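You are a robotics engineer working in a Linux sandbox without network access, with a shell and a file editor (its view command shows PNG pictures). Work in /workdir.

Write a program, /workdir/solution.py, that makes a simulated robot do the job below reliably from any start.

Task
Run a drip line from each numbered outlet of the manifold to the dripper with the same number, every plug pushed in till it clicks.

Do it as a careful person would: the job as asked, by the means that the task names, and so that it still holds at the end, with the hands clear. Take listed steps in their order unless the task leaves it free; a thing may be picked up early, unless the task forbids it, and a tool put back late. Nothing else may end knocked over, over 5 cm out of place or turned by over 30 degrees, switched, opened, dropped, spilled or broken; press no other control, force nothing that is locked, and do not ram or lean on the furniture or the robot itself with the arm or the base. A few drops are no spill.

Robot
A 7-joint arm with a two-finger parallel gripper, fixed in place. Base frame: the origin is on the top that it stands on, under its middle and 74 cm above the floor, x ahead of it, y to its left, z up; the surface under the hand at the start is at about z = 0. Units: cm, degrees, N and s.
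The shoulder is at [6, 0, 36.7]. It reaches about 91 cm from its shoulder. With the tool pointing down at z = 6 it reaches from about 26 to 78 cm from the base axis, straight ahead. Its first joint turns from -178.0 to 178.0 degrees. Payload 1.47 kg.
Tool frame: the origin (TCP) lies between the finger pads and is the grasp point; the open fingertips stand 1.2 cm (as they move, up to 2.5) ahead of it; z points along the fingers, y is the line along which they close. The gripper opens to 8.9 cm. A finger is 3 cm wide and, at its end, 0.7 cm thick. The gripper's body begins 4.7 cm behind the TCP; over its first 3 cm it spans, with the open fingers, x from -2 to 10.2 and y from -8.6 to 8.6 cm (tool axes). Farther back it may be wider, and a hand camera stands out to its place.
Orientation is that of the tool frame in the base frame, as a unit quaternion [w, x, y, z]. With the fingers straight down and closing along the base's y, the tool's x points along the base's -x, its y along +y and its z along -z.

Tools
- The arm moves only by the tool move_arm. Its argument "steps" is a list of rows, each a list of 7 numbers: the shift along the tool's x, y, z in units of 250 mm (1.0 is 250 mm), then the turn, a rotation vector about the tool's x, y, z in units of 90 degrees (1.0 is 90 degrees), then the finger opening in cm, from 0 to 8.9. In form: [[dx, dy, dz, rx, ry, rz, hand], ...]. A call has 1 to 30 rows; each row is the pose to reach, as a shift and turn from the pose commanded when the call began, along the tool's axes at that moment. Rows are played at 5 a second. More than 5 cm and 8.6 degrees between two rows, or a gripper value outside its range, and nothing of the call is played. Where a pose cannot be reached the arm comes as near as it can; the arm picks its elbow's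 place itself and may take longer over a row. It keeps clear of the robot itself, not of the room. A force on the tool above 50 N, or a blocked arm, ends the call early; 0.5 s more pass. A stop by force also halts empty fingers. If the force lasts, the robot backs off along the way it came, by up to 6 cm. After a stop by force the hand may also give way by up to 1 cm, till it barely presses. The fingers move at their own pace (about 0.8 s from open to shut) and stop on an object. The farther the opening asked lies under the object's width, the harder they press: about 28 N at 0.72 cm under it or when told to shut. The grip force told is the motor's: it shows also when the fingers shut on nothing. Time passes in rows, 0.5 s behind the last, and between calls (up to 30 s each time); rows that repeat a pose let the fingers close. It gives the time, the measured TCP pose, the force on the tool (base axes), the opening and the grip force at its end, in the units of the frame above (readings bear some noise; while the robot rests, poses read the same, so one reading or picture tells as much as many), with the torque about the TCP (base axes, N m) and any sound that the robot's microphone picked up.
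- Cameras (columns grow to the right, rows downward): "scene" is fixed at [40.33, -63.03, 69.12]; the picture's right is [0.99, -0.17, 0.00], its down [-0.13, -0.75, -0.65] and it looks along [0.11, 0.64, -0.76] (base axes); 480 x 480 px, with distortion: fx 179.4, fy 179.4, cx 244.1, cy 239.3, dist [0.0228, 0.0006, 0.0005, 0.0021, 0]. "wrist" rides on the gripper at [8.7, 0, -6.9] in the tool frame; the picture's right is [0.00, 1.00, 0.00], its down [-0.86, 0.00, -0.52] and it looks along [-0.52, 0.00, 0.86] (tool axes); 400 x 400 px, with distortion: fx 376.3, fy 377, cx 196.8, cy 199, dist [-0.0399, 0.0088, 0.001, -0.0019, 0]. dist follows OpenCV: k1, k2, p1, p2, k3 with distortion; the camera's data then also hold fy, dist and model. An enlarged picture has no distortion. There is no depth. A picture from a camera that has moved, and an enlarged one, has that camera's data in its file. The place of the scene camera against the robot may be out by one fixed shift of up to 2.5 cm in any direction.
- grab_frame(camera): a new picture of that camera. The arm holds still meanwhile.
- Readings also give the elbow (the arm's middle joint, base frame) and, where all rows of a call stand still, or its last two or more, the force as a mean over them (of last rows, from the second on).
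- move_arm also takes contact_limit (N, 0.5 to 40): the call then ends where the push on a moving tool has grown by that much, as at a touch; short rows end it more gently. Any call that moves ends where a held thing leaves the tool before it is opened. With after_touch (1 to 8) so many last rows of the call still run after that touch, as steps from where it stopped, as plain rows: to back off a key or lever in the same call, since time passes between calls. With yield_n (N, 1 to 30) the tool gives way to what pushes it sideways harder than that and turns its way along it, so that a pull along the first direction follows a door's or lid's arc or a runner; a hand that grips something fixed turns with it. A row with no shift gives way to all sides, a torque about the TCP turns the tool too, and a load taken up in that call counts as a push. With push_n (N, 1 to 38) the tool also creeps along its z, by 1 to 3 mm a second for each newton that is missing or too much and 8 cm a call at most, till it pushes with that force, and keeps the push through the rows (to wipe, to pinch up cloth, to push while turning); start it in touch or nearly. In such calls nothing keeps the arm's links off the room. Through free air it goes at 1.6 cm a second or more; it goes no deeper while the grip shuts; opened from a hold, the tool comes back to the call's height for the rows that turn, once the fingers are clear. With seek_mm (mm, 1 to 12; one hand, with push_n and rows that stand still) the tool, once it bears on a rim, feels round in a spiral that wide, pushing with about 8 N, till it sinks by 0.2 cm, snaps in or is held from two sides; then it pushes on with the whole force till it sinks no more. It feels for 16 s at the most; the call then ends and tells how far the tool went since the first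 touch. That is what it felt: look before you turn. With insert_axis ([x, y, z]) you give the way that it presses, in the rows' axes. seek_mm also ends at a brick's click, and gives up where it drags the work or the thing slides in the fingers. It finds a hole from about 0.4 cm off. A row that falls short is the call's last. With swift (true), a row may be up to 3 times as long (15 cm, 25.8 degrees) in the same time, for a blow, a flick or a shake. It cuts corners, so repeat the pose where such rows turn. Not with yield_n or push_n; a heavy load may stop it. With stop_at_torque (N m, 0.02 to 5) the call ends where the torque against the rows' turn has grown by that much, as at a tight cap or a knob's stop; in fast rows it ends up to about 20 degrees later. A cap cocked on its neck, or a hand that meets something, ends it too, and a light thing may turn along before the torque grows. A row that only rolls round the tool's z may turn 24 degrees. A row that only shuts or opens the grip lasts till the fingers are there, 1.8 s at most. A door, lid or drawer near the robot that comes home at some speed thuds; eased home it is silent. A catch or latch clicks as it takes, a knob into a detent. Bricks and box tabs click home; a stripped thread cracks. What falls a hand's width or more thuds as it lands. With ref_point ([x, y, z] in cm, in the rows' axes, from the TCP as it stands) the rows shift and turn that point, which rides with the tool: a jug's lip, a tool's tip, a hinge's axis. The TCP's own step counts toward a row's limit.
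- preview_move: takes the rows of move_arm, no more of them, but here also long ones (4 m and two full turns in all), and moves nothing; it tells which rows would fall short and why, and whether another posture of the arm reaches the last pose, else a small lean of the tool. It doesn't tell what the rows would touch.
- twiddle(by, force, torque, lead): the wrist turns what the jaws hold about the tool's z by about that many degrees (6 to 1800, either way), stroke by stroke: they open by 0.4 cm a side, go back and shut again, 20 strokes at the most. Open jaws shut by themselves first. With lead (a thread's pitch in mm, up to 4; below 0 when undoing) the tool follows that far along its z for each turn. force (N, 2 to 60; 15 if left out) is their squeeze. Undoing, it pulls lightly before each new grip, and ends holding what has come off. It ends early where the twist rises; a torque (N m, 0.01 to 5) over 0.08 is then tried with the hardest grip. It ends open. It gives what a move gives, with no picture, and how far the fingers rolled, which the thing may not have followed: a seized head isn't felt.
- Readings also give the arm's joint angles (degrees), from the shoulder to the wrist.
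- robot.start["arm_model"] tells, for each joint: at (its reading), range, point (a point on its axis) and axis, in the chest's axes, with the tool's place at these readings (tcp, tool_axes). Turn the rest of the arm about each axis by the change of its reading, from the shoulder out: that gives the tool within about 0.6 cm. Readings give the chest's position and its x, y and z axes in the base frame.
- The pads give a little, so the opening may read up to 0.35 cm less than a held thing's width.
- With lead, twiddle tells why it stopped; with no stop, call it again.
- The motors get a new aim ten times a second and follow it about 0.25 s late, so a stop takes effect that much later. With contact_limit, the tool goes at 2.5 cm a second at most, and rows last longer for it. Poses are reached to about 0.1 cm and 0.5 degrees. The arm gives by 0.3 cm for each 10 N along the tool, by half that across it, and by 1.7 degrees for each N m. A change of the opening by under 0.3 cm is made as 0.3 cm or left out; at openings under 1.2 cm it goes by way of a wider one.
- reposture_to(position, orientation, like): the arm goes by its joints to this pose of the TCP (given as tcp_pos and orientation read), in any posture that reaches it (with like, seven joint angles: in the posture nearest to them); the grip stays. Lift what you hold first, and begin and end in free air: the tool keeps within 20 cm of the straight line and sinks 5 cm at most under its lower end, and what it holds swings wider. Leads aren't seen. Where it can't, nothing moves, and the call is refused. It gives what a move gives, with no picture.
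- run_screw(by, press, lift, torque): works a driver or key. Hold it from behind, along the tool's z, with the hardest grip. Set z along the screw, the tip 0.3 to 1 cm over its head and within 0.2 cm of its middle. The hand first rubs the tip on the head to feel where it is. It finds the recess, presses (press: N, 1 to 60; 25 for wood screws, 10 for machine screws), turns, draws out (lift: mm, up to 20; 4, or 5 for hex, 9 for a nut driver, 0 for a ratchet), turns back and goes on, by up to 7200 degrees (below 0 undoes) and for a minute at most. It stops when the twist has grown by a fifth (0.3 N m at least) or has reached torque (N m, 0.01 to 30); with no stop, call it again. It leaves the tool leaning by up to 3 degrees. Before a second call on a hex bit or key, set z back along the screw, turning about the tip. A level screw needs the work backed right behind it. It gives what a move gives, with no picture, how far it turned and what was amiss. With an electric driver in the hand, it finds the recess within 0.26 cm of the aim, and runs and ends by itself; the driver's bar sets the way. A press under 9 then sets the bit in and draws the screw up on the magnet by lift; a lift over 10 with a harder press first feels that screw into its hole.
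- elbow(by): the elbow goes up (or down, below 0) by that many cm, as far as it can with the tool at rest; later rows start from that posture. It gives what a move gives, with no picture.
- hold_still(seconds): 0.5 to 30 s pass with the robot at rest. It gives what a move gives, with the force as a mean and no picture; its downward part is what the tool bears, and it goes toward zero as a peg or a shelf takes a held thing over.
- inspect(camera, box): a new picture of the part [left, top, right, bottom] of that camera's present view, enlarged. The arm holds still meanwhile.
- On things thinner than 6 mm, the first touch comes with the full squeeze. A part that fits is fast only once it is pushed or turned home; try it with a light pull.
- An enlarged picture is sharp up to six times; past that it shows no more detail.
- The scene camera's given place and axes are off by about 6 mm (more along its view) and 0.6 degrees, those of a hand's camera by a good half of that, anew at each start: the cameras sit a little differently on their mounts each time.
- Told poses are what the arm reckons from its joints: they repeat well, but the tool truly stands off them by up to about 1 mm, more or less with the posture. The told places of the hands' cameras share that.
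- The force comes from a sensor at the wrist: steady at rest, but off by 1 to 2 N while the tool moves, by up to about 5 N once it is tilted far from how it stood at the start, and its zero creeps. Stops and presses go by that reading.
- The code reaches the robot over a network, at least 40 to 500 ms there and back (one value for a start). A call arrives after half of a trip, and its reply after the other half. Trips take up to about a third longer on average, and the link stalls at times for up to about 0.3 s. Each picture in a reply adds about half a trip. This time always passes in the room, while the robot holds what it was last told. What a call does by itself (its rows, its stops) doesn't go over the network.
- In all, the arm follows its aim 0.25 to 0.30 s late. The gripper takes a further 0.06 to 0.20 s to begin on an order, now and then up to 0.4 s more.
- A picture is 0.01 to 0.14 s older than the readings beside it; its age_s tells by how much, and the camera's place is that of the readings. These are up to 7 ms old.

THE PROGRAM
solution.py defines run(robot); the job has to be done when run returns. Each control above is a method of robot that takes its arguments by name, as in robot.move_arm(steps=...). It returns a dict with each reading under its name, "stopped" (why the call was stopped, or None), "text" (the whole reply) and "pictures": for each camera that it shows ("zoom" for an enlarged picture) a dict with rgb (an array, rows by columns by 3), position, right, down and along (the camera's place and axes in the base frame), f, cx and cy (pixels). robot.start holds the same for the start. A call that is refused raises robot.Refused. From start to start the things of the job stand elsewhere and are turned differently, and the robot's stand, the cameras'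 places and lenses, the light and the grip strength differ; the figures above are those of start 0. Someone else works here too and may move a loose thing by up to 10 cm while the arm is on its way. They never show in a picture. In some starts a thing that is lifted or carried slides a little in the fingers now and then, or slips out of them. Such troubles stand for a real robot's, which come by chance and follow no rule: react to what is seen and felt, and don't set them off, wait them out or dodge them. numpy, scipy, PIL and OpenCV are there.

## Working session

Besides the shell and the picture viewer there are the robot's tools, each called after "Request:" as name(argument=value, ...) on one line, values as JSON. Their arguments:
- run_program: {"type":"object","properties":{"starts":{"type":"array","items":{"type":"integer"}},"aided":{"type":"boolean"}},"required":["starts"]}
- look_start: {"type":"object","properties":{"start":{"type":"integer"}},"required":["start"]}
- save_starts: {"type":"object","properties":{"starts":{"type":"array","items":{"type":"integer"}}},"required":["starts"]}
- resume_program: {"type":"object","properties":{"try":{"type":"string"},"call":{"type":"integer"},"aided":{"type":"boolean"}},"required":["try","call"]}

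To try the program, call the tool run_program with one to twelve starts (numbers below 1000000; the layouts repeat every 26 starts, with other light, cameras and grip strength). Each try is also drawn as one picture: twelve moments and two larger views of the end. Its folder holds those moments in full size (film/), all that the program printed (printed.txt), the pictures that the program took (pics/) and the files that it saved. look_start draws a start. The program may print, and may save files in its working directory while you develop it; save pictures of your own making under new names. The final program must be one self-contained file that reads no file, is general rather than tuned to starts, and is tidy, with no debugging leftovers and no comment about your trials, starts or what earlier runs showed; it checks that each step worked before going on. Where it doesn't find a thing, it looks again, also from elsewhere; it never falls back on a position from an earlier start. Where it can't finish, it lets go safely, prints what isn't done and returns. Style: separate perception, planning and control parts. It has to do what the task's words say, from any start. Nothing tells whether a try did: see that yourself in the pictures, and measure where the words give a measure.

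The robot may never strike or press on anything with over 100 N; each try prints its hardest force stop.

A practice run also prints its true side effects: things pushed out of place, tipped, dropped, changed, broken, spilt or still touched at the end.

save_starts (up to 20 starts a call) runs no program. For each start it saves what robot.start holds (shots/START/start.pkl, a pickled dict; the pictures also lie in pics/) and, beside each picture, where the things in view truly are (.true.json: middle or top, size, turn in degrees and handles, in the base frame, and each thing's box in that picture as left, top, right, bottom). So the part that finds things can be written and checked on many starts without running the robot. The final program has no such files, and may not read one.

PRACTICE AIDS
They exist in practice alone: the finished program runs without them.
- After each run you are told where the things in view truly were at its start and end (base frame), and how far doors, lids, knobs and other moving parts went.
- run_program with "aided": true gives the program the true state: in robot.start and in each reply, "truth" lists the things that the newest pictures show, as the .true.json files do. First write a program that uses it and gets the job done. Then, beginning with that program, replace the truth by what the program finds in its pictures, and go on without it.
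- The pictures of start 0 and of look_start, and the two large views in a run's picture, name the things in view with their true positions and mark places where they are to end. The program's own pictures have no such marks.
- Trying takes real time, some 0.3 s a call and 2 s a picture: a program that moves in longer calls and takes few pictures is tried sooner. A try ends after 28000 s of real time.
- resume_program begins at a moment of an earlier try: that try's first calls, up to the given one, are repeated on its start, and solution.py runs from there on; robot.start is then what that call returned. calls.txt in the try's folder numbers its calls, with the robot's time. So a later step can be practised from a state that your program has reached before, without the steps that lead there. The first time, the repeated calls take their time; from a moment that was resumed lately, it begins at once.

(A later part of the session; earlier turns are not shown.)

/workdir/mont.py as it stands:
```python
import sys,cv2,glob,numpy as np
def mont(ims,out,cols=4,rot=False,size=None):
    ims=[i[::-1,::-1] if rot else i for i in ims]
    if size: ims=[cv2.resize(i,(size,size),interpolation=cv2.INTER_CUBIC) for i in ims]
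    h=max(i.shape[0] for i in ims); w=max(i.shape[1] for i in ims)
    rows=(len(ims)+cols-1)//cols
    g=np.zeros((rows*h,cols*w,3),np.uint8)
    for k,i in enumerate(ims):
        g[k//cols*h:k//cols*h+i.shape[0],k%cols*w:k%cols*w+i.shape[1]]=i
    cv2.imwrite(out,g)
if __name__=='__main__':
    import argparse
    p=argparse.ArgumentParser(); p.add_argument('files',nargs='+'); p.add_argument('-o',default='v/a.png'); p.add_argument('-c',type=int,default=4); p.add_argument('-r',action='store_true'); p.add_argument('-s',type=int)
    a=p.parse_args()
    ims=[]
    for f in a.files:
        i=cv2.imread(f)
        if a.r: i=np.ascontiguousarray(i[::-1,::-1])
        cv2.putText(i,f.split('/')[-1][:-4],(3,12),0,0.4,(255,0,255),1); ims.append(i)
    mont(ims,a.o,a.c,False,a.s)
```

View /workdir/v/a.png

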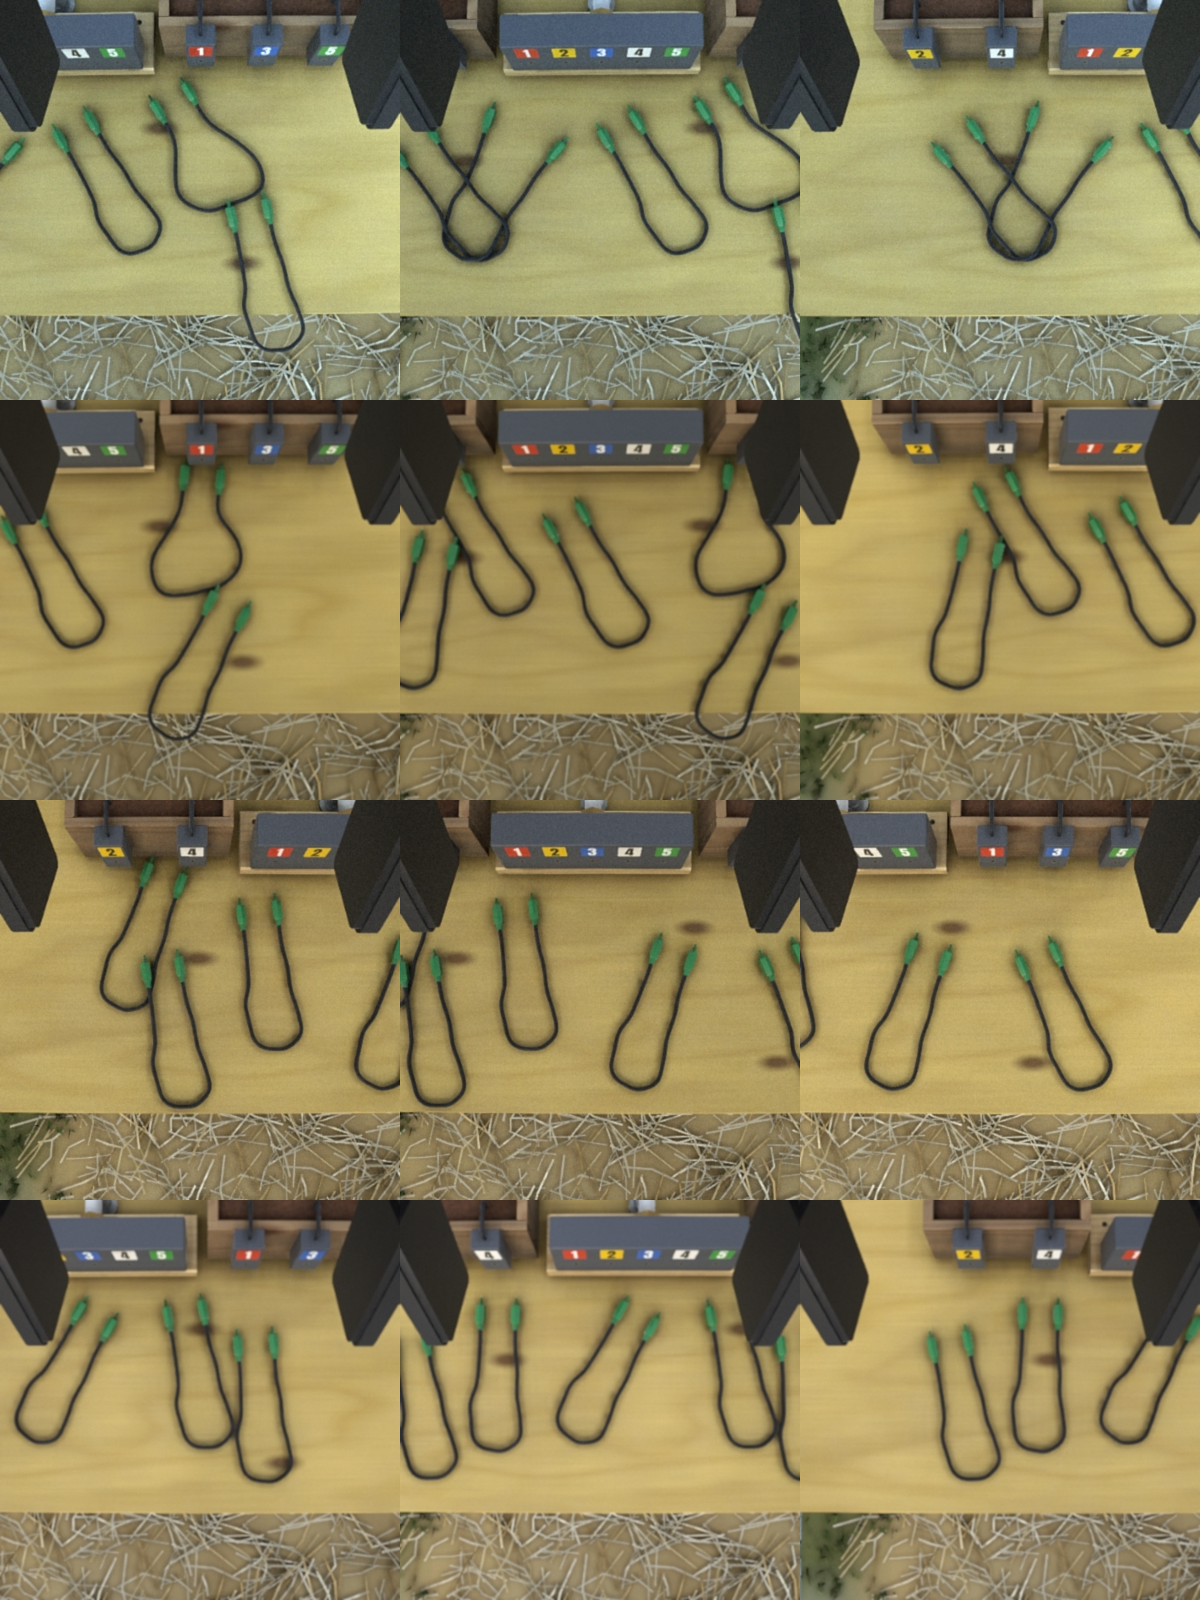

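```bash
cd /workdir && cat > t_v.py <<'E'
import pickle,sys,cv2,numpy as np
from mont import mont
ims=[]
L=pickle.load(open(f'runs/013_start3/log.pkl','rb'))
print([l['tag'] for l in L])
for l in L[:25]:
    i=np.ascontiguousarray(l['pic']['rgb'][::-1,::-1,::-1]); print(l['tag'],i.shape,l['state']['tcp_pos'])
    i=cv2.resize(i,(320,320)); cv2.putText(i,l['tag'],(3,14),0,0.5,(255,0,255),1)
    ims.append(i)
mont(ims,'v/a.png',cols=5)
E
python3 t_v.py
```

```text
['top', 'top', 'hover', 'hoverz', 'grip', 'pre', 'hand', 'seat', 'top', 'hover', 'hoverz', 'grip', 'pre', 'hand', 'seat', 'top', 'hover', 'hoverz', 'grip', 'pre', 'hand', 'seat', 'top', 'hover', 'hoverz', 'grip', 'pre', 'hand', 'seat', 'top', 'hover', 'hoverz', 'grip', 'pre', 'hand', 'seat', 'top', 'hover', 'hoverz', 'grip', 'pre', 'hand', 'seat', 'top', 'hover', 'hoverz', 'grip', 'pre', 'hand', 'seat', 'top', 'hover', 'hoverz', 'grip', 'pre', 'hand', 'seat', 'top', 'hover', 'hoverz', 'grip', 'pre', 'hand', 'seat', 'top', 'hover', 'hoverz', 'grip', 'pre', 'hand', 'seat', 'top']
top (400, 400, 3) [47.97, -16.98, 38.03]
top (400, 400, 3) [48.0, -40.63, 38.08]
hover (400, 400, 3) [42.37, -55.38, 8.03]
hoverz (400, 400, 3) [42.37, -55.38, 8.03]
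grip (400, 400, 3) [42.38, -55.4, 2.78]
pre (400, 400, 3) [35.65, -50.05, 6.55]
hand (400, 400, 3) [35.65, -50.05, 6.55]
seat (400, 400, 3) [33.71, -50.06, 6.6]
top (400, 400, 3) [47.96, -29.85, 38.0]
hover (400, 400, 3) [34.09, -46.98, 7.98]
hoverz (400, 400, 3) [34.09, -46.98, 7.98]
grip (400, 400, 3) [34.2, -47.06, 2.81]
pre (400, 400, 3) [35.67, -24.56, 6.48]
hand (400, 400, 3) [35.67, -24.56, 6.48]
seat (400, 400, 3) [33.78, -24.55, 6.51]
top (400, 400, 3) [48.1, -32.55, 38.08]
hover (400, 400, 3) [37.59, -43.0, 7.93]
hoverz (400, 400, 3) [37.59, -43.0, 7.93]
grip (400, 400, 3) [37.6, -42.99, 2.64]
pre (400, 400, 3) [35.68, -39.95, 6.6]
hand (400, 400, 3) [35.68, -39.95, 6.6]
seat (400, 400, 3) [33.24, -39.96, 6.43]
top (400, 400, 3) [48.01, -22.12, 38.02]
hover (400, 400, 3) [33.95, -35.15, 7.92]
hoverz (400, 400, 3) [33.95, -35.15, 7.92]
```

View /workdir/v/a.png

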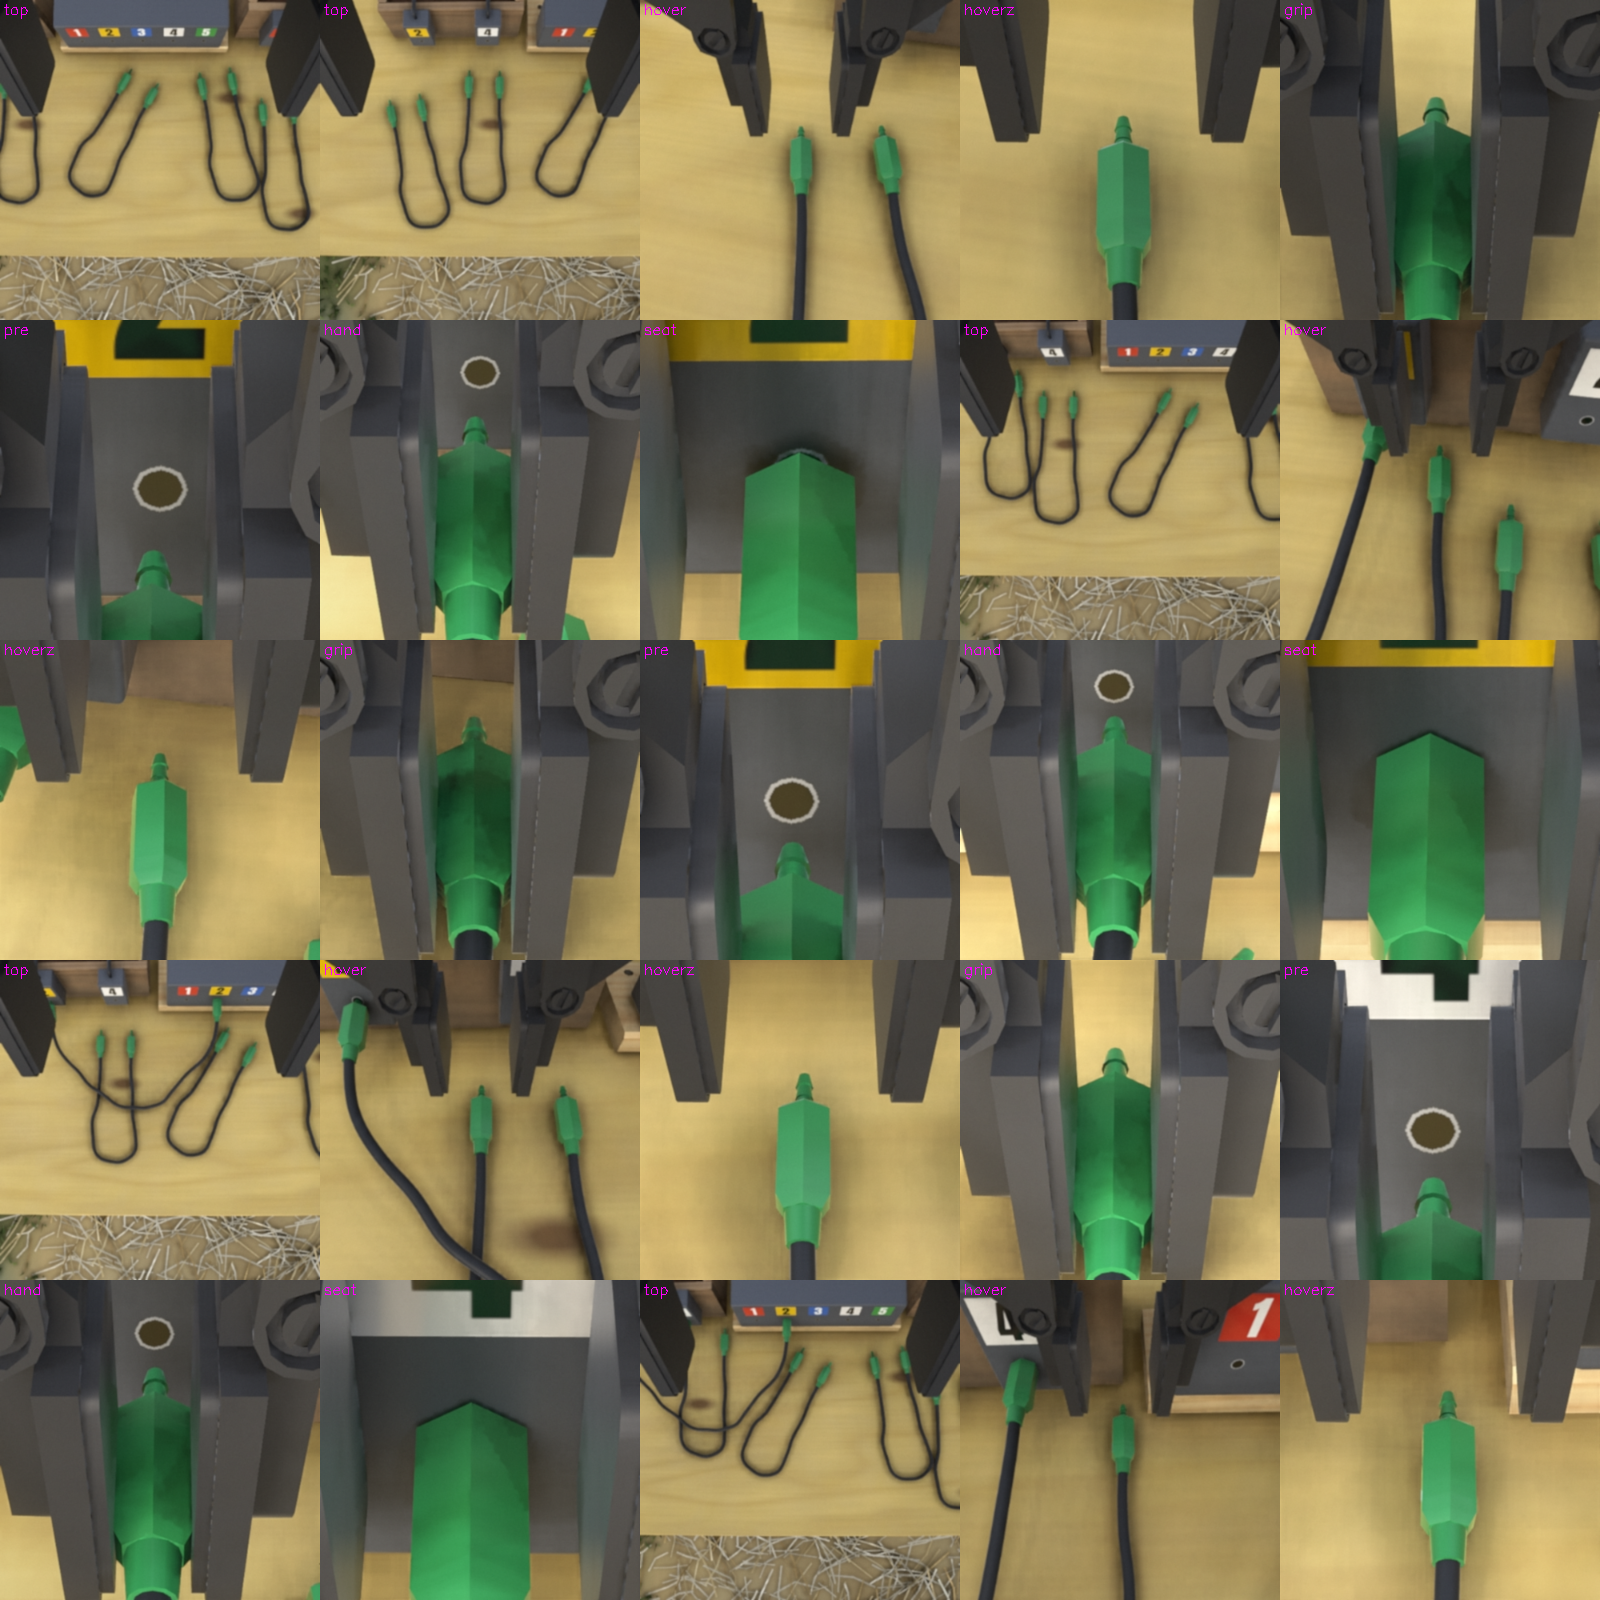

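```bash
cd /workdir && grep -h -E '^(push|relax)' runs/013_start*/out.txt | cut -c1-170; ls runs/013_start0; cat runs/013_start0/printed.txt | tail -20; python3 -c "
import pickle
s=pickle.load(open('shots/0/start.pkl','rb'))
print(s.keys()); print(s['arm_model'])"
```

```text
push 29.0 [33.57, -44.86, 6.52] [0.004, 1.0, 0.01, -0.005] [18.9, -4.9, -8.6] [-0.07, -0.39, 0.08] 1.24 28.3 ['mean force: [18.69, -4.78, -8.63]'] []
relax 30.1 [33.6, -44.93, 6.52] [-0.001, 1.0, 0.001, -0.002] [1.9, 1.5, -1.9] [0.03, 0.09, 0.04] 1.24 28.1 [] []
push 55.9 [33.61, -19.48, 6.56] [0.004, 1.0, 0.006, 0.001] [23.4, -1.4, -18.0] [-0.02, -0.76, -0.02] 1.24 27.9 ['mean force: [23.38, -1.38, -17.86]'] []
relax 57.0 [33.62, -19.52, 6.55] [-0.004, 1.0, 0.001, -0.003] [-0.7, 2.2, 1.2] [0.09, 0.09, -0.1] 1.24 27.5 [] []
push 85.7 [33.32, -34.92, 6.49] [0.005, 1.0, 0.004, -0.002] [20.9, -4.5, -10.6] [-0.08, -0.64, -0.03] 1.2 28.2 ['mean force: [20.75, -4.47, -10.61]', 'heard: snap'] ['hea
relax 86.8 [33.32, -34.95, 6.49] [0.001, 1.0, -0.001, 0.0] [0.9, -1.0, -3.0] [-0.04, -0.02, 0.03] 1.2 28.0 [] []
push 117.8 [33.72, -14.89, 7.2] [0.025, 0.999, -0.028, 0.005] [16.1, -13.0, -4.4] [0.01, -0.25, -0.16] 0.53 28.0 ['mean force: [16.48, -13.51, -5.45]', 'stops so far: 4, 
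relax 118.9 [33.91, -14.88, 6.96] [0.025, 0.999, -0.032, 0.014] [4.0, -13.1, -1.2] [-0.09, -0.01, -0.21] 0.53 27.8 ['stops so far: 4, the hardest at 62 N'] ['stops so far
push 145.3 [33.59, -13.1, 8.57] [0.058, 0.998, -0.014, 0.001] [26.9, -23.0, -10.5] [-0.01, -0.54, -0.22] 0.48 27.9 ['mean force: [26.77, -23.05, -10.35]', 'stops so far: 
relax 146.4 [33.76, -13.07, 8.11] [0.056, 0.998, -0.023, -0.007] [1.0, -23.5, -1.7] [-0.12, 0.02, -0.38] 0.48 28.1 ['stops so far: 14, the hardest at 75 N'] ['stops so fa
push 176.3 [33.58, -24.21, 6.73] [0.006, 1.0, 0.007, -0.006] [27.1, 2.3, -4.3] [0.04, -0.16, 0.1] 0.85 25.8 ['mean force: [26.98, 2.22, -4.27]', 'stops so far: 20, the ha
relax 177.4 [33.81, -24.27, 6.58] [0.003, 1.0, 0.003, -0.001] [1.8, 0.6, 3.4] [-0.01, 0.03, 0.02] 0.85 26.6 ['stops so far: 20, the hardest at 75 N'] ['stops so far']
push 205.1 [33.04, 13.08, 6.57] [-0.004, 1.0, -0.002, -0.009] [19.7, -3.1, -5.9] [0.02, 0.25, 0.06] 0.0 20.9 ['mean force: [19.79, -3.16, -6.11]', 'stops so far: 21, the 
relax 206.1 [33.11, 13.0, 6.52] [-0.003, 1.0, -0.002, 0.003] [2.0, 0.5, -0.5] [0.04, 0.04, -0.03] 0.0 20.4 ['stops so far: 21, the hardest at 75 N'] ['stops so far']
push 232.2 [33.2, -14.95, 6.51] [-0.003, 1.0, 0.0, 0.001] [25.2, 3.0, -13.1] [0.16, -0.66, -0.04] 1.2 28.1 ['mean force: [25.17, 3.09, -13.07]', 'heard: snap', 'stops so 
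relax 233.2 [33.21, -14.96, 6.5] [-0.003, 1.0, -0.001, 0.0] [-1.0, 2.1, 1.2] [0.12, 0.06, -0.06] 1.2 28.0 ['stops so far: 21, the hardest at 75 N'] ['stops so far']
push 259.4 [33.09, 21.11, 6.56] [-0.001, 1.0, -0.002, -0.002] [19.9, 2.1, -13.9] [0.12, -0.56, 0.05] 1.2 28.0 ['mean force: [19.67, 1.95, -14.0]', 'heard: snap', 'stops s
relax 260.4 [33.08, 21.13, 6.56] [0.002, 1.0, 0.002, 0.0] [-0.1, 2.9, -4.3] [0.11, -0.05, -0.07] 1.2 27.7 ['stops so far: 21, the hardest at 75 N'] ['stops so far']
push 290.5 [33.5, -5.74, 6.61] [-0.002, 1.0, 0.0, 0.009] [30.6, 7.0, -23.9] [0.22, -0.96, -0.15] 1.24 27.9 ['mean force: [30.76, 7.15, -23.97]', 'stops so far: 21, the ha
relax 291.6 [33.53, -5.74, 6.57] [-0.001, 1.0, -0.002, -0.001] [0.8, 0.3, 0.5] [0.06, 0.05, 0.01] 1.24 28.4 ['stops so far: 21, the hardest at 75 N'] ['stops so far']
push 35.0 [33.69, -49.89, 6.57] [0.004, 1.0, 0.01, -0.003] [18.8, -3.7, -5.2] [-0.11, -0.5, 0.12] 1.2 27.9 ['mean force: [18.63, -3.67, -5.08]'] []
relax 36.2 [33.68, -49.96, 6.59] [-0.001, 1.0, 0.001, -0.001] [0.2, 2.6, 0.9] [0.06, 0.04, -0.07] 1.2 27.9 [] []
push 69.1 [33.68, -24.53, 6.64] [0.003, 1.0, 0.006, 0.005] [23.7, -1.6, -8.9] [-0.04, -0.73, -0.04] 1.2 28.0 ['mean force: [23.4, -1.56, -8.96]', 'heard: snap'] ['heard']
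relax 70.3 [33.7, -24.6, 6.62] [0.0, 1.0, -0.003, 0.0] [-1.3, 0.2, 3.2] [0.06, 0.03, -0.05] 1.2 27.9 [] []
push 99.8 [33.26, -39.93, 6.41] [0.002, 1.0, 0.008, -0.006] [16.8, -5.9, -12.0] [-0.07, -0.64, 0.09] 1.2 27.9 ['mean force: [17.86, -5.89, -11.8]', 'heard: snap'] ['heard
relax 101.0 [33.23, -39.95, 6.43] [0.0, 1.0, 0.003, -0.001] [0.5, -2.1, -5.4] [-0.03, -0.18, 0.05] 1.2 28.0 [] []
push 133.6 [33.24, -15.36, 6.48] [-0.002, 1.0, 0.004, 0.001] [23.9, 2.6, -18.4] [-0.02, -0.75, -0.07] 1.25 27.7 ['mean force: [24.05, 2.79, -18.48]', 'heard: snap'] ['hea
relax 134.8 [33.24, -15.37, 6.48] [-0.003, 1.0, 0.003, 0.001] [-0.2, 1.8, -3.9] [0.02, -0.07, -0.06] 1.25 27.6 [] []
push 164.7 [33.49, 0.07, 6.96] [0.0, 1.0, 0.003, 0.0] [19.6, -4.0, -3.6] [-0.02, -0.49, 0.08] 1.25 27.6 ['mean force: [19.39, -3.71, -3.59]'] []
relax 165.9 [33.55, 0.06, 6.83] [-0.005, 1.0, 0.003, -0.011] [-6.7, 2.2, 34.7] [0.08, 0.86, 0.03] 1.25 27.6 [] []
push 195.5 [33.56, -29.15, 6.67] [0.0, 1.0, 0.005, 0.006] [26.2, -2.1, -10.3] [-0.02, -0.74, 0.08] 1.25 27.9 ['mean force: [26.11, -2.06, -10.47]'] []
relax 196.7 [33.57, -29.19, 6.64] [-0.002, 1.0, -0.001, 0.0] [-0.9, 2.0, 3.2] [0.1, 0.15, -0.02] 1.25 28.2 [] []
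push 226.9 [33.6, 8.02, 6.75] [0.001, 1.0, -0.002, 0.01] [28.5, -8.3, -17.3] [-0.12, -0.85, 0.09] 1.2 27.6 ['mean force: [28.16, -8.39, -16.53]'] []
relax 228.0 [33.64, 8.01, 6.7] [0.0, 1.0, -0.001, -0.004] [-2.4, -3.0, 12.9] [-0.01, 0.4, -0.01] 1.2 27.5 [] []
push 257.0 [33.09, -20.04, 6.52] [0.003, 1.0, 0.002, -0.01] [21.6, -0.1, -4.8] [-0.09, 0.18, -0.02] 0.0 22.6 ['mean force: [20.71, -0.45, -5.84]', 'stops so far: 4, the h
relax 258.2 [33.14, -19.97, 6.54] [0.003, 1.0, -0.002, 0.001] [-0.2, 0.1, 0.0] [-0.02, -0.03, 0.0] 0.0 22.5 ['stops so far: 4, the hardest at 68 N'] ['stops so far']
push 287.0 [33.73, 15.97, 6.53] [-0.003, 1.0, -0.01, 0.003] [25.1, 3.5, -22.8] [0.11, -1.06, -0.07] 1.2 27.9 ['mean force: [25.14, 3.61, -22.82]', 'stops so far: 4, the h
relax 288.1 [33.74, 16.02, 6.51] [0.0, 1.0, -0.003, -0.001] [-0.8, 2.2, -0.9] [0.1, 0.01, -0.06] 1.2 28.3 ['stops so far: 4, the hardest at 68 N'] ['stops so far']
push 320.0 [33.07, -10.7, 6.58] [-0.001, 1.0, 0.002, -0.011] [20.7, 3.7, -3.6] [0.01, 0.12, -0.1] 0.0 22.7 ['mean force: [20.93, 3.92, -3.79]', 'stops so far: 6, the hard
relax 321.2 [33.1, -10.71, 6.61] [-0.001, 1.0, 0.002, -0.001] [3.8, 1.1, -0.7] [0.02, 0.02, -0.02] 0.0 22.5 ['stops so far: 6, the hardest at 68 N'] ['stops so far']
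calls.txt
film
film.png
log.pkl
out.txt
pics
printed.txt
solution.py
dict_keys(['stopped', 'text', 'time_s', 'tcp_pos', 'orientation', 'contact_force', 'moment', 'finger_gap', 'finger_force', 'joint angles', 'elbow', 'chest position', 'chest axes', 'pictures', 'arm_model'])
{'at': [103.11, -26.25, -69.83, 121.33, -26.24, 70.33, -135.29], 'range': [[-175.0, 175.0], [-116.0, 118.0], [-175.0, 175.0], [-3.0, 181.0], [-175.0, 175.0], [-95.0, 178.0], [-175.0, 175.0]], 'point': [[6.0, 0.0, 0.0], [6.0, 0.0, 0.0], [8.94, -12.62, 26.28], [13.37, -9.92, 27.08], [40.35, 12.0, 22.12], [40.35, 12.0, 22.12], [45.75, 17.35, 12.43]], 'axis': [[0.0, 0.0, 1.0], [-0.974, -0.2267, 0.0], [0.1003, -0.4308, 0.8969], [-0.5267, 0.7418, 0.4152], [0.6689, 0.663, -0.3361], [-0.7043, 0.7099, -0.0013], [0.0013, -0.0005, -1.0]], 'slides': [False, False, False, False, False, False, False], 'tcp': [45.77, 17.34, -2.55], 'tool_axes': [[-1.0, -0.0012, -0.0013], [-0.0012, 1.0, -0.0005], [0.0013, -0.0005, -1.0]]}
```

```bash
cd /workdir && python3 - <<'E'
import pickle,json,glob
print(open(glob.glob('shots/0/pics/*scene.true.json')[0]).read()[:1500])
import numpy as np
for s in range(26):
    d=pickle.load(open(f'shots/{s}/start.pkl','rb'))
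    T=json.load(open(glob.glob(f'shots/{s}/pics/*scene.true.json')[0]))
    T=T if isinstance(T,list) else T[list(T)[0]]
    print(s,d['tcp_pos'],d['chest position'],d['pictures']['scene']['position'],round(d['pictures']['scene']['f']),round(d['pictures']['wrist']['f']),d['pictures']['wrist']['rgb'].shape)
E
```

```text
{"time_s": 0.0, "things": [{"name": "drip line", "centre": [50.3, -34.2, 0.8], "corners": [[41.1, -37.6, 0.9], [44.4, -42.0, 0.9], [57.3, -31.9, 0.3], [53.8, -27.9, 0.8]], "top_z": 1.0, "box": [235, 273, 272, 312]}, {"name": "drip line plug", "centre": [42.8, -43.4, 0.8], "size": [1.2, 1.4, 4.6], "yaw": 130.0, "tilt": 86, "foot_top_z": [-0.1, 1.7], "box": [237, 311, 247, 322]}, {"name": "drip line plug", "centre": [39.3, -38.8, 0.8], "size": [1.2, 1.4, 4.6], "yaw": 123.0, "tilt": 87, "foot_top_z": [-0.1, 1.6], "box": [225, 301, 235, 310]}, {"name": "drip line", "centre": [49.8, -31.3, 0.5], "corners": [[39.6, -31.3, 0.7], [54.5, -36.9, 0.4], [57.0, -31.6, 0.9], [43.8, -22.5, 0.7]], "top_z": 0.9, "box": [229, 266, 274, 296]}, {"name": "drip line plug", "centre": [37.6, -30.6, 0.7], "size": [1.2, 1.4, 4.6], "yaw": 72.0, "tilt": 90, "foot_top_z": [0.0, 1.4], "box": [218, 284, 229, 289]}, {"name": "drip line plug", "centre": [42.2, -21.1, 0.7], "size": [1.2, 1.4, 4.6], "yaw": 49.0, "tilt": 91, "foot_top_z": [-0.1, 1.5], "box": [227, 262, 236, 267]}, {"name": "drip line", "centre": [49.2, -6.7, 0.3], "corners": [[39.9, -9.2, 0.7], [42.4, -13.6, 0.7], [56.5, -5.2, 0.3], [53.5, -0.8, 0.3]], "top_z": 0.7, "box": [224, 228, 257, 250]}, {"name": "drip line plug", "centre": [40.6, -14.6, 0.7], "size": [1.2, 1.4, 4.6], "yaw": 120.0, "tilt": 90, "foot_top_z": [0.0, 1.4], "box": [223, 250, 231, 256]}, {"name": "drip line plug", "centre": [38.1, -10.3, 0.7], "size": [1.2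, 1.4, 4.6], "yaw": 
0 [45.79, 17.39, 34.15] [-0.0, 0.0, 36.69] [ 40.33 -63.03  69.12] 179 376 (400, 400, 3)
1 [44.95, -20.17, 32.09] [-0.01, -0.0, 36.7] [ 40.33 -62.74  53.4 ] 197 376 (400, 400, 3)
2 [25.97, 44.52, 34.12] [0.0, 0.01, 36.69] [ 40.92 -47.54  69.85] 224 376 (400, 400, 3)
3 [30.28, -31.48, 30.98] [0.01, -0.01, 36.7] [ 39.43 -48.86  52.67] 188 376 (400, 400, 3)
4 [44.96, 28.82, 28.32] [0.0, 0.01, 36.69] [ 40.8  -47.38  54.06] 248 376 (400, 400, 3)
5 [39.29, 36.16, 36.57] [-0.01, 0.01, 36.71] [23.57 63.37 53.38] 221 376 (400, 400, 3)
6 [45.6, 9.68, 34.17] [-0.0, 0.03, 36.7] [39.69 63.1  53.08] 158 376 (400, 400, 3)
7 [14.52, -41.21, 28.89] [-0.0, -0.01, 36.7] [22.22 47.66 69.49] 241 376 (400, 400, 3)
8 [45.77, 7.14, 37.52] [-0.01, 0.01, 36.7] [40.09 62.78 53.34] 172 376 (400, 400, 3)
9 [24.71, 35.31, 32.3] [0.0, 0.01, 36.71] [40.42 48.64 68.75] 181 376 (400, 400, 3)
10 [44.23, 13.67, 31.77] [-0.01, 0.01, 36.7] [39.8  62.97 53.17] 189 376 (400, 400, 3)
11 [41.23, 14.8, 35.38] [-0.02, 0.01, 36.7] [39.5  63.61 68.77] 186 376 (400, 400, 3)
12 [46.26, 1.21, 27.75] [0.02, -0.01, 36.7] [39.44 63.35 68.94] 214 376 (400, 400, 3)
13 [28.91, -42.76, 33.05] [-0.0, -0.0, 36.69] [41.13 62.52 54.02] 205 376 (400, 400, 3)
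14 [45.84, -6.23, 31.42] [-0.01, 0.0, 36.69] [ 40.43 -63.    69.17] 185 376 (400, 400, 3)
15 [44.53, 12.62, 31.61] [0.0, 0.01, 36.7] [22.98 63.09 53.26] 186 376 (400, 400, 3)
16 [15.81, -37.73, 29.7] [-0.0, -0.0, 36.72] [40.45 62.   54.91] 184 376 (400, 400, 3)
17 [22.95, -30.94, 31.54] [0.0, -0.0, 36.69] [ 39.07 -48.69  52.85] 158 376 (400, 400, 3)
18 [40.57, 12.23, 35.24] [0.0, 0.0, 36.7] [ 40.51 -48.37  52.92] 158 376 (400, 400, 3)
19 [18.71, 33.32, 30.7] [-0.0, 0.0, 36.7] [39.63 49.62 68.45] 210 376 (400, 400, 3)
20 [35.54, 37.62, 32.61] [0.0, -0.01, 36.69] [ 40.87 -47.88  69.42] 218 376 (400, 400, 3)
21 [49.51, -19.88, 29.37] [0.01, 0.01, 36.7] [22.47 62.6  69.6 ] 211 376 (400, 400, 3)
22 [23.59, 32.79, 37.0] [-0.0, -0.01, 36.68] [39.48 49.12 68.57] 250 376 (400, 400, 3)
23 [46.02, -5.21, 29.31] [-0.0, -0.0, 36.71] [ 39.95 -49.02  52.55] 158 376 (400, 400, 3)
24 [26.4, -29.4, 30.21] [-0.0, 0.01, 36.7] [39.03 47.58 53.84] 202 376 (400, 400, 3)
25 [43.55, -11.8, 34.13] [-0.01, -0.01, 36.7] [ 23.33 -63.3   69.28] 227 376 (400, 400, 3)
```

```bash
cd /workdir && cat > lib1.py <<'E'
import numpy as np, pickle, sys
from scipy.spatial.transform import Rotation as Rot
np.set_printoptions(precision=2,suppress=True,linewidth=200)
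def quat_R(q):
    return Rot.from_quat([q[1], q[2], q[3], q[0]]).as_matrix()
def R_quat(R):
    x, y, z, w = Rot.from_matrix(R).as_quat()
    return [float(w), float(x), float(y), float(z)]
def tool_R(yaw, pitch=0.0, roll=0.0):
    return Rot.from_euler('ZYX', [yaw,pitch,roll], degrees=True).as_matrix() @ np.diag([1.0, -1.0, -1.0])
def rv(R): return Rot.from_matrix(R).as_rotvec(degrees=True)
class Arm:
    def __init__(s, robot):
        s.r = robot; s.take(robot.start); s.g = 8.9; s.log=[]
    def take(s,r):
        s.last=r; s.p=np.array(r['tcp_pos'],float); s.R=quat_R(r['orientation']); s.F=np.array(r.get('mean force',r['contact_force']),float); s.M=np.array(r['moment'],float); s.heard=r.get('heard','')
        return r
    def shift(s,d,w=(0,0,0),g=None,step=4.0,turn=8.0,hold=0,**kw):
        s.g=g=s.g if g is None else g
        d=s.R.T@np.array(d,float); w=s.R.T@np.array(w,float)
        n = max(1, int(np.ceil(max(np.linalg.norm(d) / step, np.linalg.norm(w) / turn))))
        rows = [list(d * k / n / 25) + list(w * k / n / 90) + [g] for k in range(1, n + 1)]
        rows += [rows[-1]] * hold
        return s.take(s.r.move_arm(steps=[[float(v) for v in r] for r in rows], **kw))
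    def go(s,p,R=None,**kw):
        return s.shift(np.array(p)-s.p,(0,0,0) if R is None else rv(R@s.R.T),**kw)
    def fix(s,p,R,**kw):
        s.go(p,R,hold=1,**kw)
        for k in range(2):
            if np.linalg.norm(np.array(p)-s.p)<0.06 and np.linalg.norm(rv(R@s.R.T))<0.3: break
            s.go(p,R,hold=1)
    def repost(s, p, R, like=None):
        kw = {} if like is None else dict(like=like)
        return s.take(s.r.reposture_to(position=[float(v) for v in p], orientation=R_quat(R), **kw))
    def pic(s,tag,box=None,cam='wrist'):
        r=s.r.grab_frame(camera=cam) if box is None else s.r.inspect(camera=cam,box=box)
        s.log.append(dict(tag=tag,pic=list(r['pictures'].values())[0],truth=r.get('truth'),state={k:v for k,v in s.last.items() if k not in('pictures','truth','text')}))
        return r.get('truth')
    def show(s,tag,R=None):
        print(tag,s.p,rv(s.R@(tool_R(0) if R is None else R).T),s.F,s.M,s.last['finger_gap'],s.last['finger_force'],s.heard,s.last['stopped'] or '')
Y0={0:-45,1:-50,2:-5,3:-50,4:-5,5:5,6:5,7:-55,8:-5,9:5,10:-5,11:-5,12:-5,13:-55,14:-50,15:5,16:-60,17:-55,18:-50,19:5,20:-5,22:-5,23:-45,25:-50}
TCP0={0:(45.79,17.39),1:(44.95,-20.17),2:(25.97,44.52),3:(30.28,-31.48),4:(44.96,28.82),5:(39.29,36.16),6:(45.6,9.68),7:(14.52,-41.21),8:(45.77,7.14),9:(24.71,35.31),10:(44.23,13.67),11:(41.23,14.8),12:(46.26,1.21),13:(28.91,-42.76),14:(45.84,-6.23),15:(44.53,12.62),16:(15.81,-37.73),17:(22.95,-30.94),18:(40.57,12.23),19:(18.71,33.32),20:(35.54,37.62),22:(23.59,32.79),23:(46.02,-5.21),25:(43.55,-11.8)}
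def which(robot):
    p=np.array(robot.start['tcp_pos'][:2]); return min(TCP0,key=lambda k:np.linalg.norm(p-TCP0[k]))
def lines(T):
    L=[]
    for t in T:
        if t['name']=='drip line': L.append([])
        elif L: L[-1].append(t)
    return L
E
cat > e1.py <<'E'

def run(robot):
    sys.stdout=open('out.txt','w',buffering=1)
    a = Arm(robot); st=which(robot); y0=Y0[st]
    out={n:y0+20.8+4.6*(n-1) for n in range(1,6)}
    XF=31.67; rec=[]
    def top(y):
        a.go([a.p[0]+3,a.p[1],14]); a.go([48,y,38],tool_R(0,-28),g=8.9); return a.pic('top')
    def grasp(t,back):
        yaw=(t['yaw']-90+90)%180-90; u=np.array([np.cos(np.radians(yaw)),np.sin(np.radians(yaw)),0])
        c=np.array(t['centre'])*[1,1,0]+back*u
        a.go(c+[0,0,12],tool_R(yaw),g=2.6); a.fix(c+[0,0,8],tool_R(yaw)); a.pic('hoverz',[120,140,280,300])
        a.shift([0,0,-5.3],step=1,hold=1,contact_limit=8); a.show('down',tool_R(yaw)); a.shift([0,0,0],g=0); a.show('shut',tool_R(yaw))
        a.shift([0,0,6],step=2)
    def insert(y,back):
        R=tool_R(0)
        a.go([40,y,9],R,step=2); p=[XF+2.3+back+0.6,y,6.5]; a.fix(p,R,step=2); a.shift([0,0,0],hold=2); a.show('pre'); F0=a.F.copy(); T=a.pic('pre',[127,260,267,400])
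        print([t['centre'] for t in T if t['name']!='drip line'])
        d=np.array([-0.6,0,0]); w=np.zeros(3)
        for k in range(16):
            p0,R0,Fp,Mp=a.p,a.R,a.F,a.M
            a.shift(d,w,hold=2,step=0.3); a.show('  push'); rec.append(dict(d=d,w=w,dp=a.p-p0,dw=rv(a.R@R0.T),dF=a.F-Fp,dM=a.M-Mp,q=a.last['joint angles']))
            F=a.F-F0
            if 'snap' in a.heard or F[0]>36 or a.last['stopped']: break
            d=np.array([-0.25,0.02*F[1],0.015*F[2]]); w=0.8*rv(R@a.R.T)
        T=a.pic('pushed',[127,260,267,400]); print([t['centre'] for t in T if t['name']!='drip line'])
        a.shift([0.04*F[0],0,0],hold=1); a.show('relax')
        a.shift([0,0,0],g=2.4); T=a.pic('seat',[147,260,247,360]); print([t['centre'] for t in T if t['name']!='drip line'])
        a.shift([0.5,0,5],step=2)
    a.repost([48,y0+30,38], tool_R(0,-28), like=[np.degrees(np.arctan2(y0+30,42)), -10, 0, 125, 0, 40, np.degrees(np.arctan2(y0+30,42))])
    T=a.pic('top')
    try:
        L=[l for l in lines(T) if len(l)==2 and min(t['centre'][0] for t in l)>36.5 and all(t['tilt'] in(89,90,91) for t in l)]
        l=min(L,key=lambda l:abs(l[0]['centre'][1]-y0-30)); l.sort(key=lambda t:t['centre'][1])
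        grasp(l[0],0.8); insert(out[1],0.8)
        T=top(y0+30); l=[l for l in lines(T) if len(l)==2 and max(t['centre'][2] for t in l)>4][0]
        grasp(min(l,key=lambda t:t['centre'][2]),1.1); insert(out[5],1.1)
    finally:
      pickle.dump(a.log, open('log.pkl','wb')); pickle.dump(rec, open('rec.pkl','wb'))
E
cat lib1.py e1.py > solution.py
```

```text
(no output)
```

Request:
run_program(starts=[0,2,3,4,5,7], aided=true)

```text
start 0: the program ran to its end; ended at 77 s after 62 calls; force stops 0; side effects: none; picture: runs/014_start0/film.png
truly, at the start (base frame, cm): drip line middle [50.3, -34.2, 0.8]; drip line plug middle [42.8, -43.4, 0.8], turned 130.0 degrees; drip line plug middle [39.3, -38.8, 0.8], turned 123.0 degrees; drip line middle [49.8, -31.3, 0.5]; drip line plug middle [37.6, -30.6, 0.7], turned 72.0 degrees; drip line plug middle [42.2, -21.1, 0.7], turned 49.0 degrees; drip line middle [49.2, -6.7, 0.3]; drip line plug middle [40.6, -14.6, 0.7], turned 120.0 degrees; drip line plug middle [38.1, -10.3, 0.7], turned 120.0 degrees; drip line middle [44.6, 6.5, 0.4]; drip line plug middle [36.7, -1.1, 0.7], turned 120.0 degrees; drip line middle [62.1, 13.9, 0.3]; drip line plug middle [51.4, 9.0, 0.7], turned 103.0 degrees; drip line plug middle [50.3, 13.8, 0.7], turned 103.0 degrees
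truly, at the end (base frame, cm): drip line middle [50.3, -34.2, 0.8]; drip line plug middle [42.8, -43.4, 0.8], turned 130.0 degrees; drip line plug middle [39.3, -38.8, 0.8], turned 123.0 degrees; drip line middle [49.8, -31.3, 0.5]; drip line plug middle [37.6, -30.6, 0.7], turned 72.0 degrees; drip line middle [43.3, -14.9, 2.4]; drip line plug middle [32.8, -24.1, 4.5], turned 91.0 degrees; drip line plug middle [32.7, -5.8, 4.5], turned 90.0 degrees; drip line middle [44.6, 6.5, 0.4]; drip line plug middle [36.7, -1.1, 0.7], turned 120.0 degrees; drip line plug middle [34.1, 3.3, 0.7], turned 120.0 degrees; drip line middle [62.1, 13.9, 0.3]

start 2: the program ran to its end; ended at 79 s after 60 calls; force stops 0; side effects: none; picture: runs/014_start2/film.png
truly, at the start (base frame, cm): drip line middle [56.3, 2.9, 0.4]; drip line plug middle [45.5, -1.4, 0.9], turned 99.0 degrees; drip line plug middle [44.6, 3.2, 0.7], turned 101.0 degrees; drip line middle [43.0, -2.8, 0.3]; drip line plug middle [31.4, -1.5, 0.7], turned 71.0 degrees; drip line plug middle [33.0, 3.3, 0.7], turned 71.0 degrees; drip line middle [48.4, 15.7, 0.3]; drip line plug middle [37.4, 11.7, 0.7], turned 98.0 degrees; drip line plug middle [36.7, 16.7, 0.7], turned 98.0 degrees; drip line middle [53.8, 32.4, 0.3]; drip line plug middle [42.2, 33.8, 0.7], turned 71.0 degrees; drip line plug middle [43.8, 38.5, 0.7], turned 71.0 degrees; drip line middle [54.1, 55.7, 0.3]; drip line plug middle [44.5, 49.0, 0.7], turned 113.0 degrees; drip line plug middle [42.6, 53.6, 0.7], turned 113.0 degrees
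truly, at the end (base frame, cm): drip line middle [56.3, 2.9, 0.4]; drip line plug middle [45.5, -1.4, 0.9], turned 99.0 degrees; drip line plug middle [44.6, 3.2, 0.7], turned 101.0 degrees; drip line middle [43.0, -2.8, 0.3]; drip line plug middle [31.4, -1.5, 0.7], turned 71.0 degrees; drip line plug middle [33.0, 3.3, 0.7], turned 71.0 degrees; drip line middle [48.4, 15.7, 0.3]; drip line plug middle [37.4, 11.7, 0.7], turned 98.0 degrees; drip line plug middle [36.7, 16.7, 0.7], turned 98.0 degrees; drip line middle [43.3, 25.0, 2.4]; drip line plug middle [32.7, 15.8, 4.5], turned 91.0 degrees; drip line plug middle [32.7, 34.2, 4.5], turned 90.0 degrees; drip line middle [54.1, 55.7, 0.3]

start 3: the program ran to its end; ended at 95 s after 66 calls; force stops 0; side effects: none; picture: runs/014_start3/film.png
truly, at the start (base frame, cm): drip line middle [52.6, -50.8, 0.3]; drip line plug middle [41.9, -55.5, 0.7], turned 101.0 degrees; drip line plug middle [40.9, -50.6, 0.7], turned 101.0 degrees; drip line middle [48.6, -40.7, 0.3]; drip line plug middle [37.1, -43.0, 0.7], turned 89.0 degrees; drip line plug middle [37.2, -38.0, 0.7], turned 89.0 degrees; drip line middle [47.8, -26.4, 0.3]; drip line plug middle [36.5, -23.1, 0.7], turned 61.0 degrees; drip line plug middle [38.9, -18.7, 0.7], turned 61.0 degrees; drip line middle [48.2, -6.0, 0.3]; drip line plug middle [37.4, -10.5, 0.7], turned 101.0 degrees; drip line plug middle [36.5, -5.6, 0.7], turned 101.0 degrees; drip line middle [52.8, 2.7, 0.3]; drip line plug middle [41.6, -0.7, 0.7], turned 95.0 degrees; drip line plug middle [41.2, 4.3, 0.7], turned 95.0 degrees
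truly, at the end (base frame, cm): drip line middle [52.6, -50.8, 0.3]; drip line plug middle [41.9, -55.5, 0.7], turned 101.0 degrees; drip line plug middle [40.9, -50.6, 0.7], turned 101.0 degrees; drip line middle [48.6, -40.7, 0.3]; drip line plug middle [37.1, -43.0, 0.7], turned 89.0 degrees; drip line plug middle [37.2, -38.0, 0.7], turned 89.0 degrees; drip line middle [47.8, -26.4, 0.3]; drip line plug middle [36.5, -23.1, 0.7], turned 61.0 degrees; drip line plug middle [38.9, -18.7, 0.7], turned 61.0 degrees; drip line middle [46.1, -13.4, 0.3]; drip line plug middle [34.7, -10.2, 0.7], turned 63.0 degrees; drip line plug middle [37.4, -5.7, 0.7], turned 61.0 degrees; drip line middle [44.1, -23.5, 1.5]; drip line plug middle [32.8, -29.1, 4.5], turned 92.0 degrees; drip line plug middle [33.7, -14.4, 0.7], turned 62.0 degrees

start 4: the program ran to its end; ended at 82 s after 64 calls; force stops 0; side effects: none; picture: runs/014_start4/film.png
truly, at the start (base frame, cm): drip line middle [57.6, -5.2, 0.3]; drip line plug middle [46.0, -6.7, 0.7], turned 85.0 degrees; drip line plug middle [46.5, -1.7, 0.7], turned 85.0 degrees; drip line middle [55.5, 6.5, 0.3]; drip line plug middle [43.8, 7.2, 0.7], turned 74.0 degrees; drip line plug middle [45.2, 12.0, 0.7], turned 74.0 degrees; drip line middle [45.5, 26.1, 0.3]; drip line plug middle [33.9, 27.7, 0.7], turned 70.0 degrees; drip line plug middle [35.6, 32.4, 0.7], turned 70.0 degrees; drip line middle [47.4, 45.4, 0.3]; drip line plug middle [37.2, 40.4, 0.7], turned 111.0 degrees; drip line plug middle [35.4, 45.1, 0.7], turned 111.0 degrees; drip line middle [59.5, 52.3, 0.3]; drip line plug middle [48.0, 50.4, 0.7], turned 87.0 degrees; drip line plug middle [48.2, 55.4, 0.7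], turned 87.0 degrees
truly, at the end (base frame, cm): drip line middle [57.6, -5.2, 0.3]; drip line plug middle [46.0, -6.7, 0.7], turned 85.0 degrees; drip line plug middle [46.5, -1.7, 0.7], turned 85.0 degrees; drip line middle [43.4, 25.1, 2.5]; drip line plug middle [32.8, 15.9, 4.5], turned 92.0 degrees; drip line plug middle [32.7, 34.2, 4.5], turned 90.0 degrees; drip line middle [45.5, 26.1, 0.3]; drip line plug middle [33.9, 27.7, 0.7], turned 70.0 degrees; drip line plug middle [35.6, 32.4, 0.7], turned 70.0 degrees; drip line middle [47.4, 45.4, 0.3]; drip line plug middle [37.2, 40.4, 0.7], turned 111.0 degrees; drip line plug middle [35.4, 45.1, 0.7], turned 111.0 degrees; drip line middle [59.5, 52.3, 0.3]; drip line plug middle [48.0, 50.4, 0.7], turned 87.0 degrees; drip line plug middle [48.2, 55.4, 0.7], turned 87.0 degrees

start 5: the program ran to its end; ended at 79 s after 61 calls; force stops 0; side effects: none; picture: runs/014_start5/film.png
truly, at the start (base frame, cm): drip line middle [43.8, -2.2, 0.3]; drip line plug middle [33.1, 2.6, 0.7], turned 53.0 degrees; drip line plug middle [36.1, 6.6, 0.7], turned 53.0 degrees; drip line middle [49.4, 30.2, 0.3]; drip line plug middle [39.8, 23.5, 0.7], turned 112.0 degrees; drip line plug middle [37.9, 28.1, 0.7], turned 112.0 degrees; drip line middle [47.7, 40.4, 0.3]; drip line plug middle [38.1, 34.0, 0.7], turned 109.0 degrees; drip line plug middle [35.9, 38.7, 0.7], turned 110.0 degrees; drip line middle [54.2, 46.0, 0.6]; drip line plug middle [42.7, 44.9, 0.8], turned 85.0 degrees; drip line plug middle [42.9, 48.1, 0.7], turned 91.0 degrees; drip line middle [54.7, 58.2, 0.3]; drip line plug middle [43.0, 57.2, 0.7], turned 82.0 degrees; drip line plug middle [43.7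, 62.2, 0.7], turned 82.0 degrees
truly, at the end (base frame, cm): drip line middle [43.3, 35.0, 2.6]; drip line plug middle [32.7, 25.8, 4.5], turned 91.0 degrees; drip line plug middle [32.7, 44.2, 4.5], turned 90.0 degrees; drip line middle [47.7, 40.4, 0.3]; drip line plug middle [35.9, 38.7, 0.7], turned 110.0 degrees; drip line middle [54.2, 46.0, 0.6]; drip line plug middle [42.7, 44.9, 0.8], turned 85.0 degrees; drip line plug middle [42.9, 48.1, 0.7], turned 91.0 degrees; drip line middle [54.7, 58.2, 0.3]; drip line plug middle [43.0, 57.2, 0.7], turned 82.0 degrees; drip line plug middle [43.7, 62.2, 0.7], turned 82.0 degrees

start 7: the program ran to its end; ended at 75 s after 59 calls; force stops 0; side effects: none; picture: runs/014_start7/film.png
truly, at the start (base frame, cm): drip line middle [51.7, -60.7, 0.3]; drip line plug middle [40.0, -60.8, 0.7], turned 78.0 degrees; drip line plug middle [41.0, -55.9, 0.7], turned 78.0 degrees; drip line middle [55.6, -39.8, 0.3]; drip line plug middle [44.9, -35.0, 0.7], turned 54.0 degrees; drip line plug middle [47.9, -31.0, 0.7], turned 54.0 degrees; drip line middle [47.9, -19.3, 0.3]; drip line plug middle [38.6, -26.3, 0.7], turned 115.0 degrees; drip line plug middle [36.8, -22.6, 0.7], turned 119.0 degrees; drip line middle [49.7, -14.6, 0.6]; drip line plug middle [37.9, -13.6, 0.8], turned 73.0 degrees; drip line plug middle [39.8, -8.1, 0.7], turned 70.0 degrees; drip line middle [63.0, -6.6, 0.3]; drip line plug middle [51.9, -2.9, 0.7], turned 59.0 degrees; drip line plug middle [54.5, 1.4, 0.7], turned 59.0 degrees
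truly, at the end (base frame, cm): drip line middle [51.7, -60.7, 0.3]; drip line middle [55.6, -39.8, 0.3]; drip line middle [43.3, -25.0, 2.3]; drip line plug middle [32.8, -15.8, 4.5], turned 90.0 degrees; drip line middle [49.6, -14.7, 0.3]; drip line plug middle [37.8, -13.7, 0.7], turned 72.0 degrees; drip line plug middle [39.8, -8.2, 0.7], turned 70.0 degrees; drip line middle [63.0, -6.6, 0.3]; drip line plug middle [51.9, -2.9, 0.7], turned 59.0 degrees; drip line plug middle [54.5, 1.4, 0.7], turned 59.0 degrees
```

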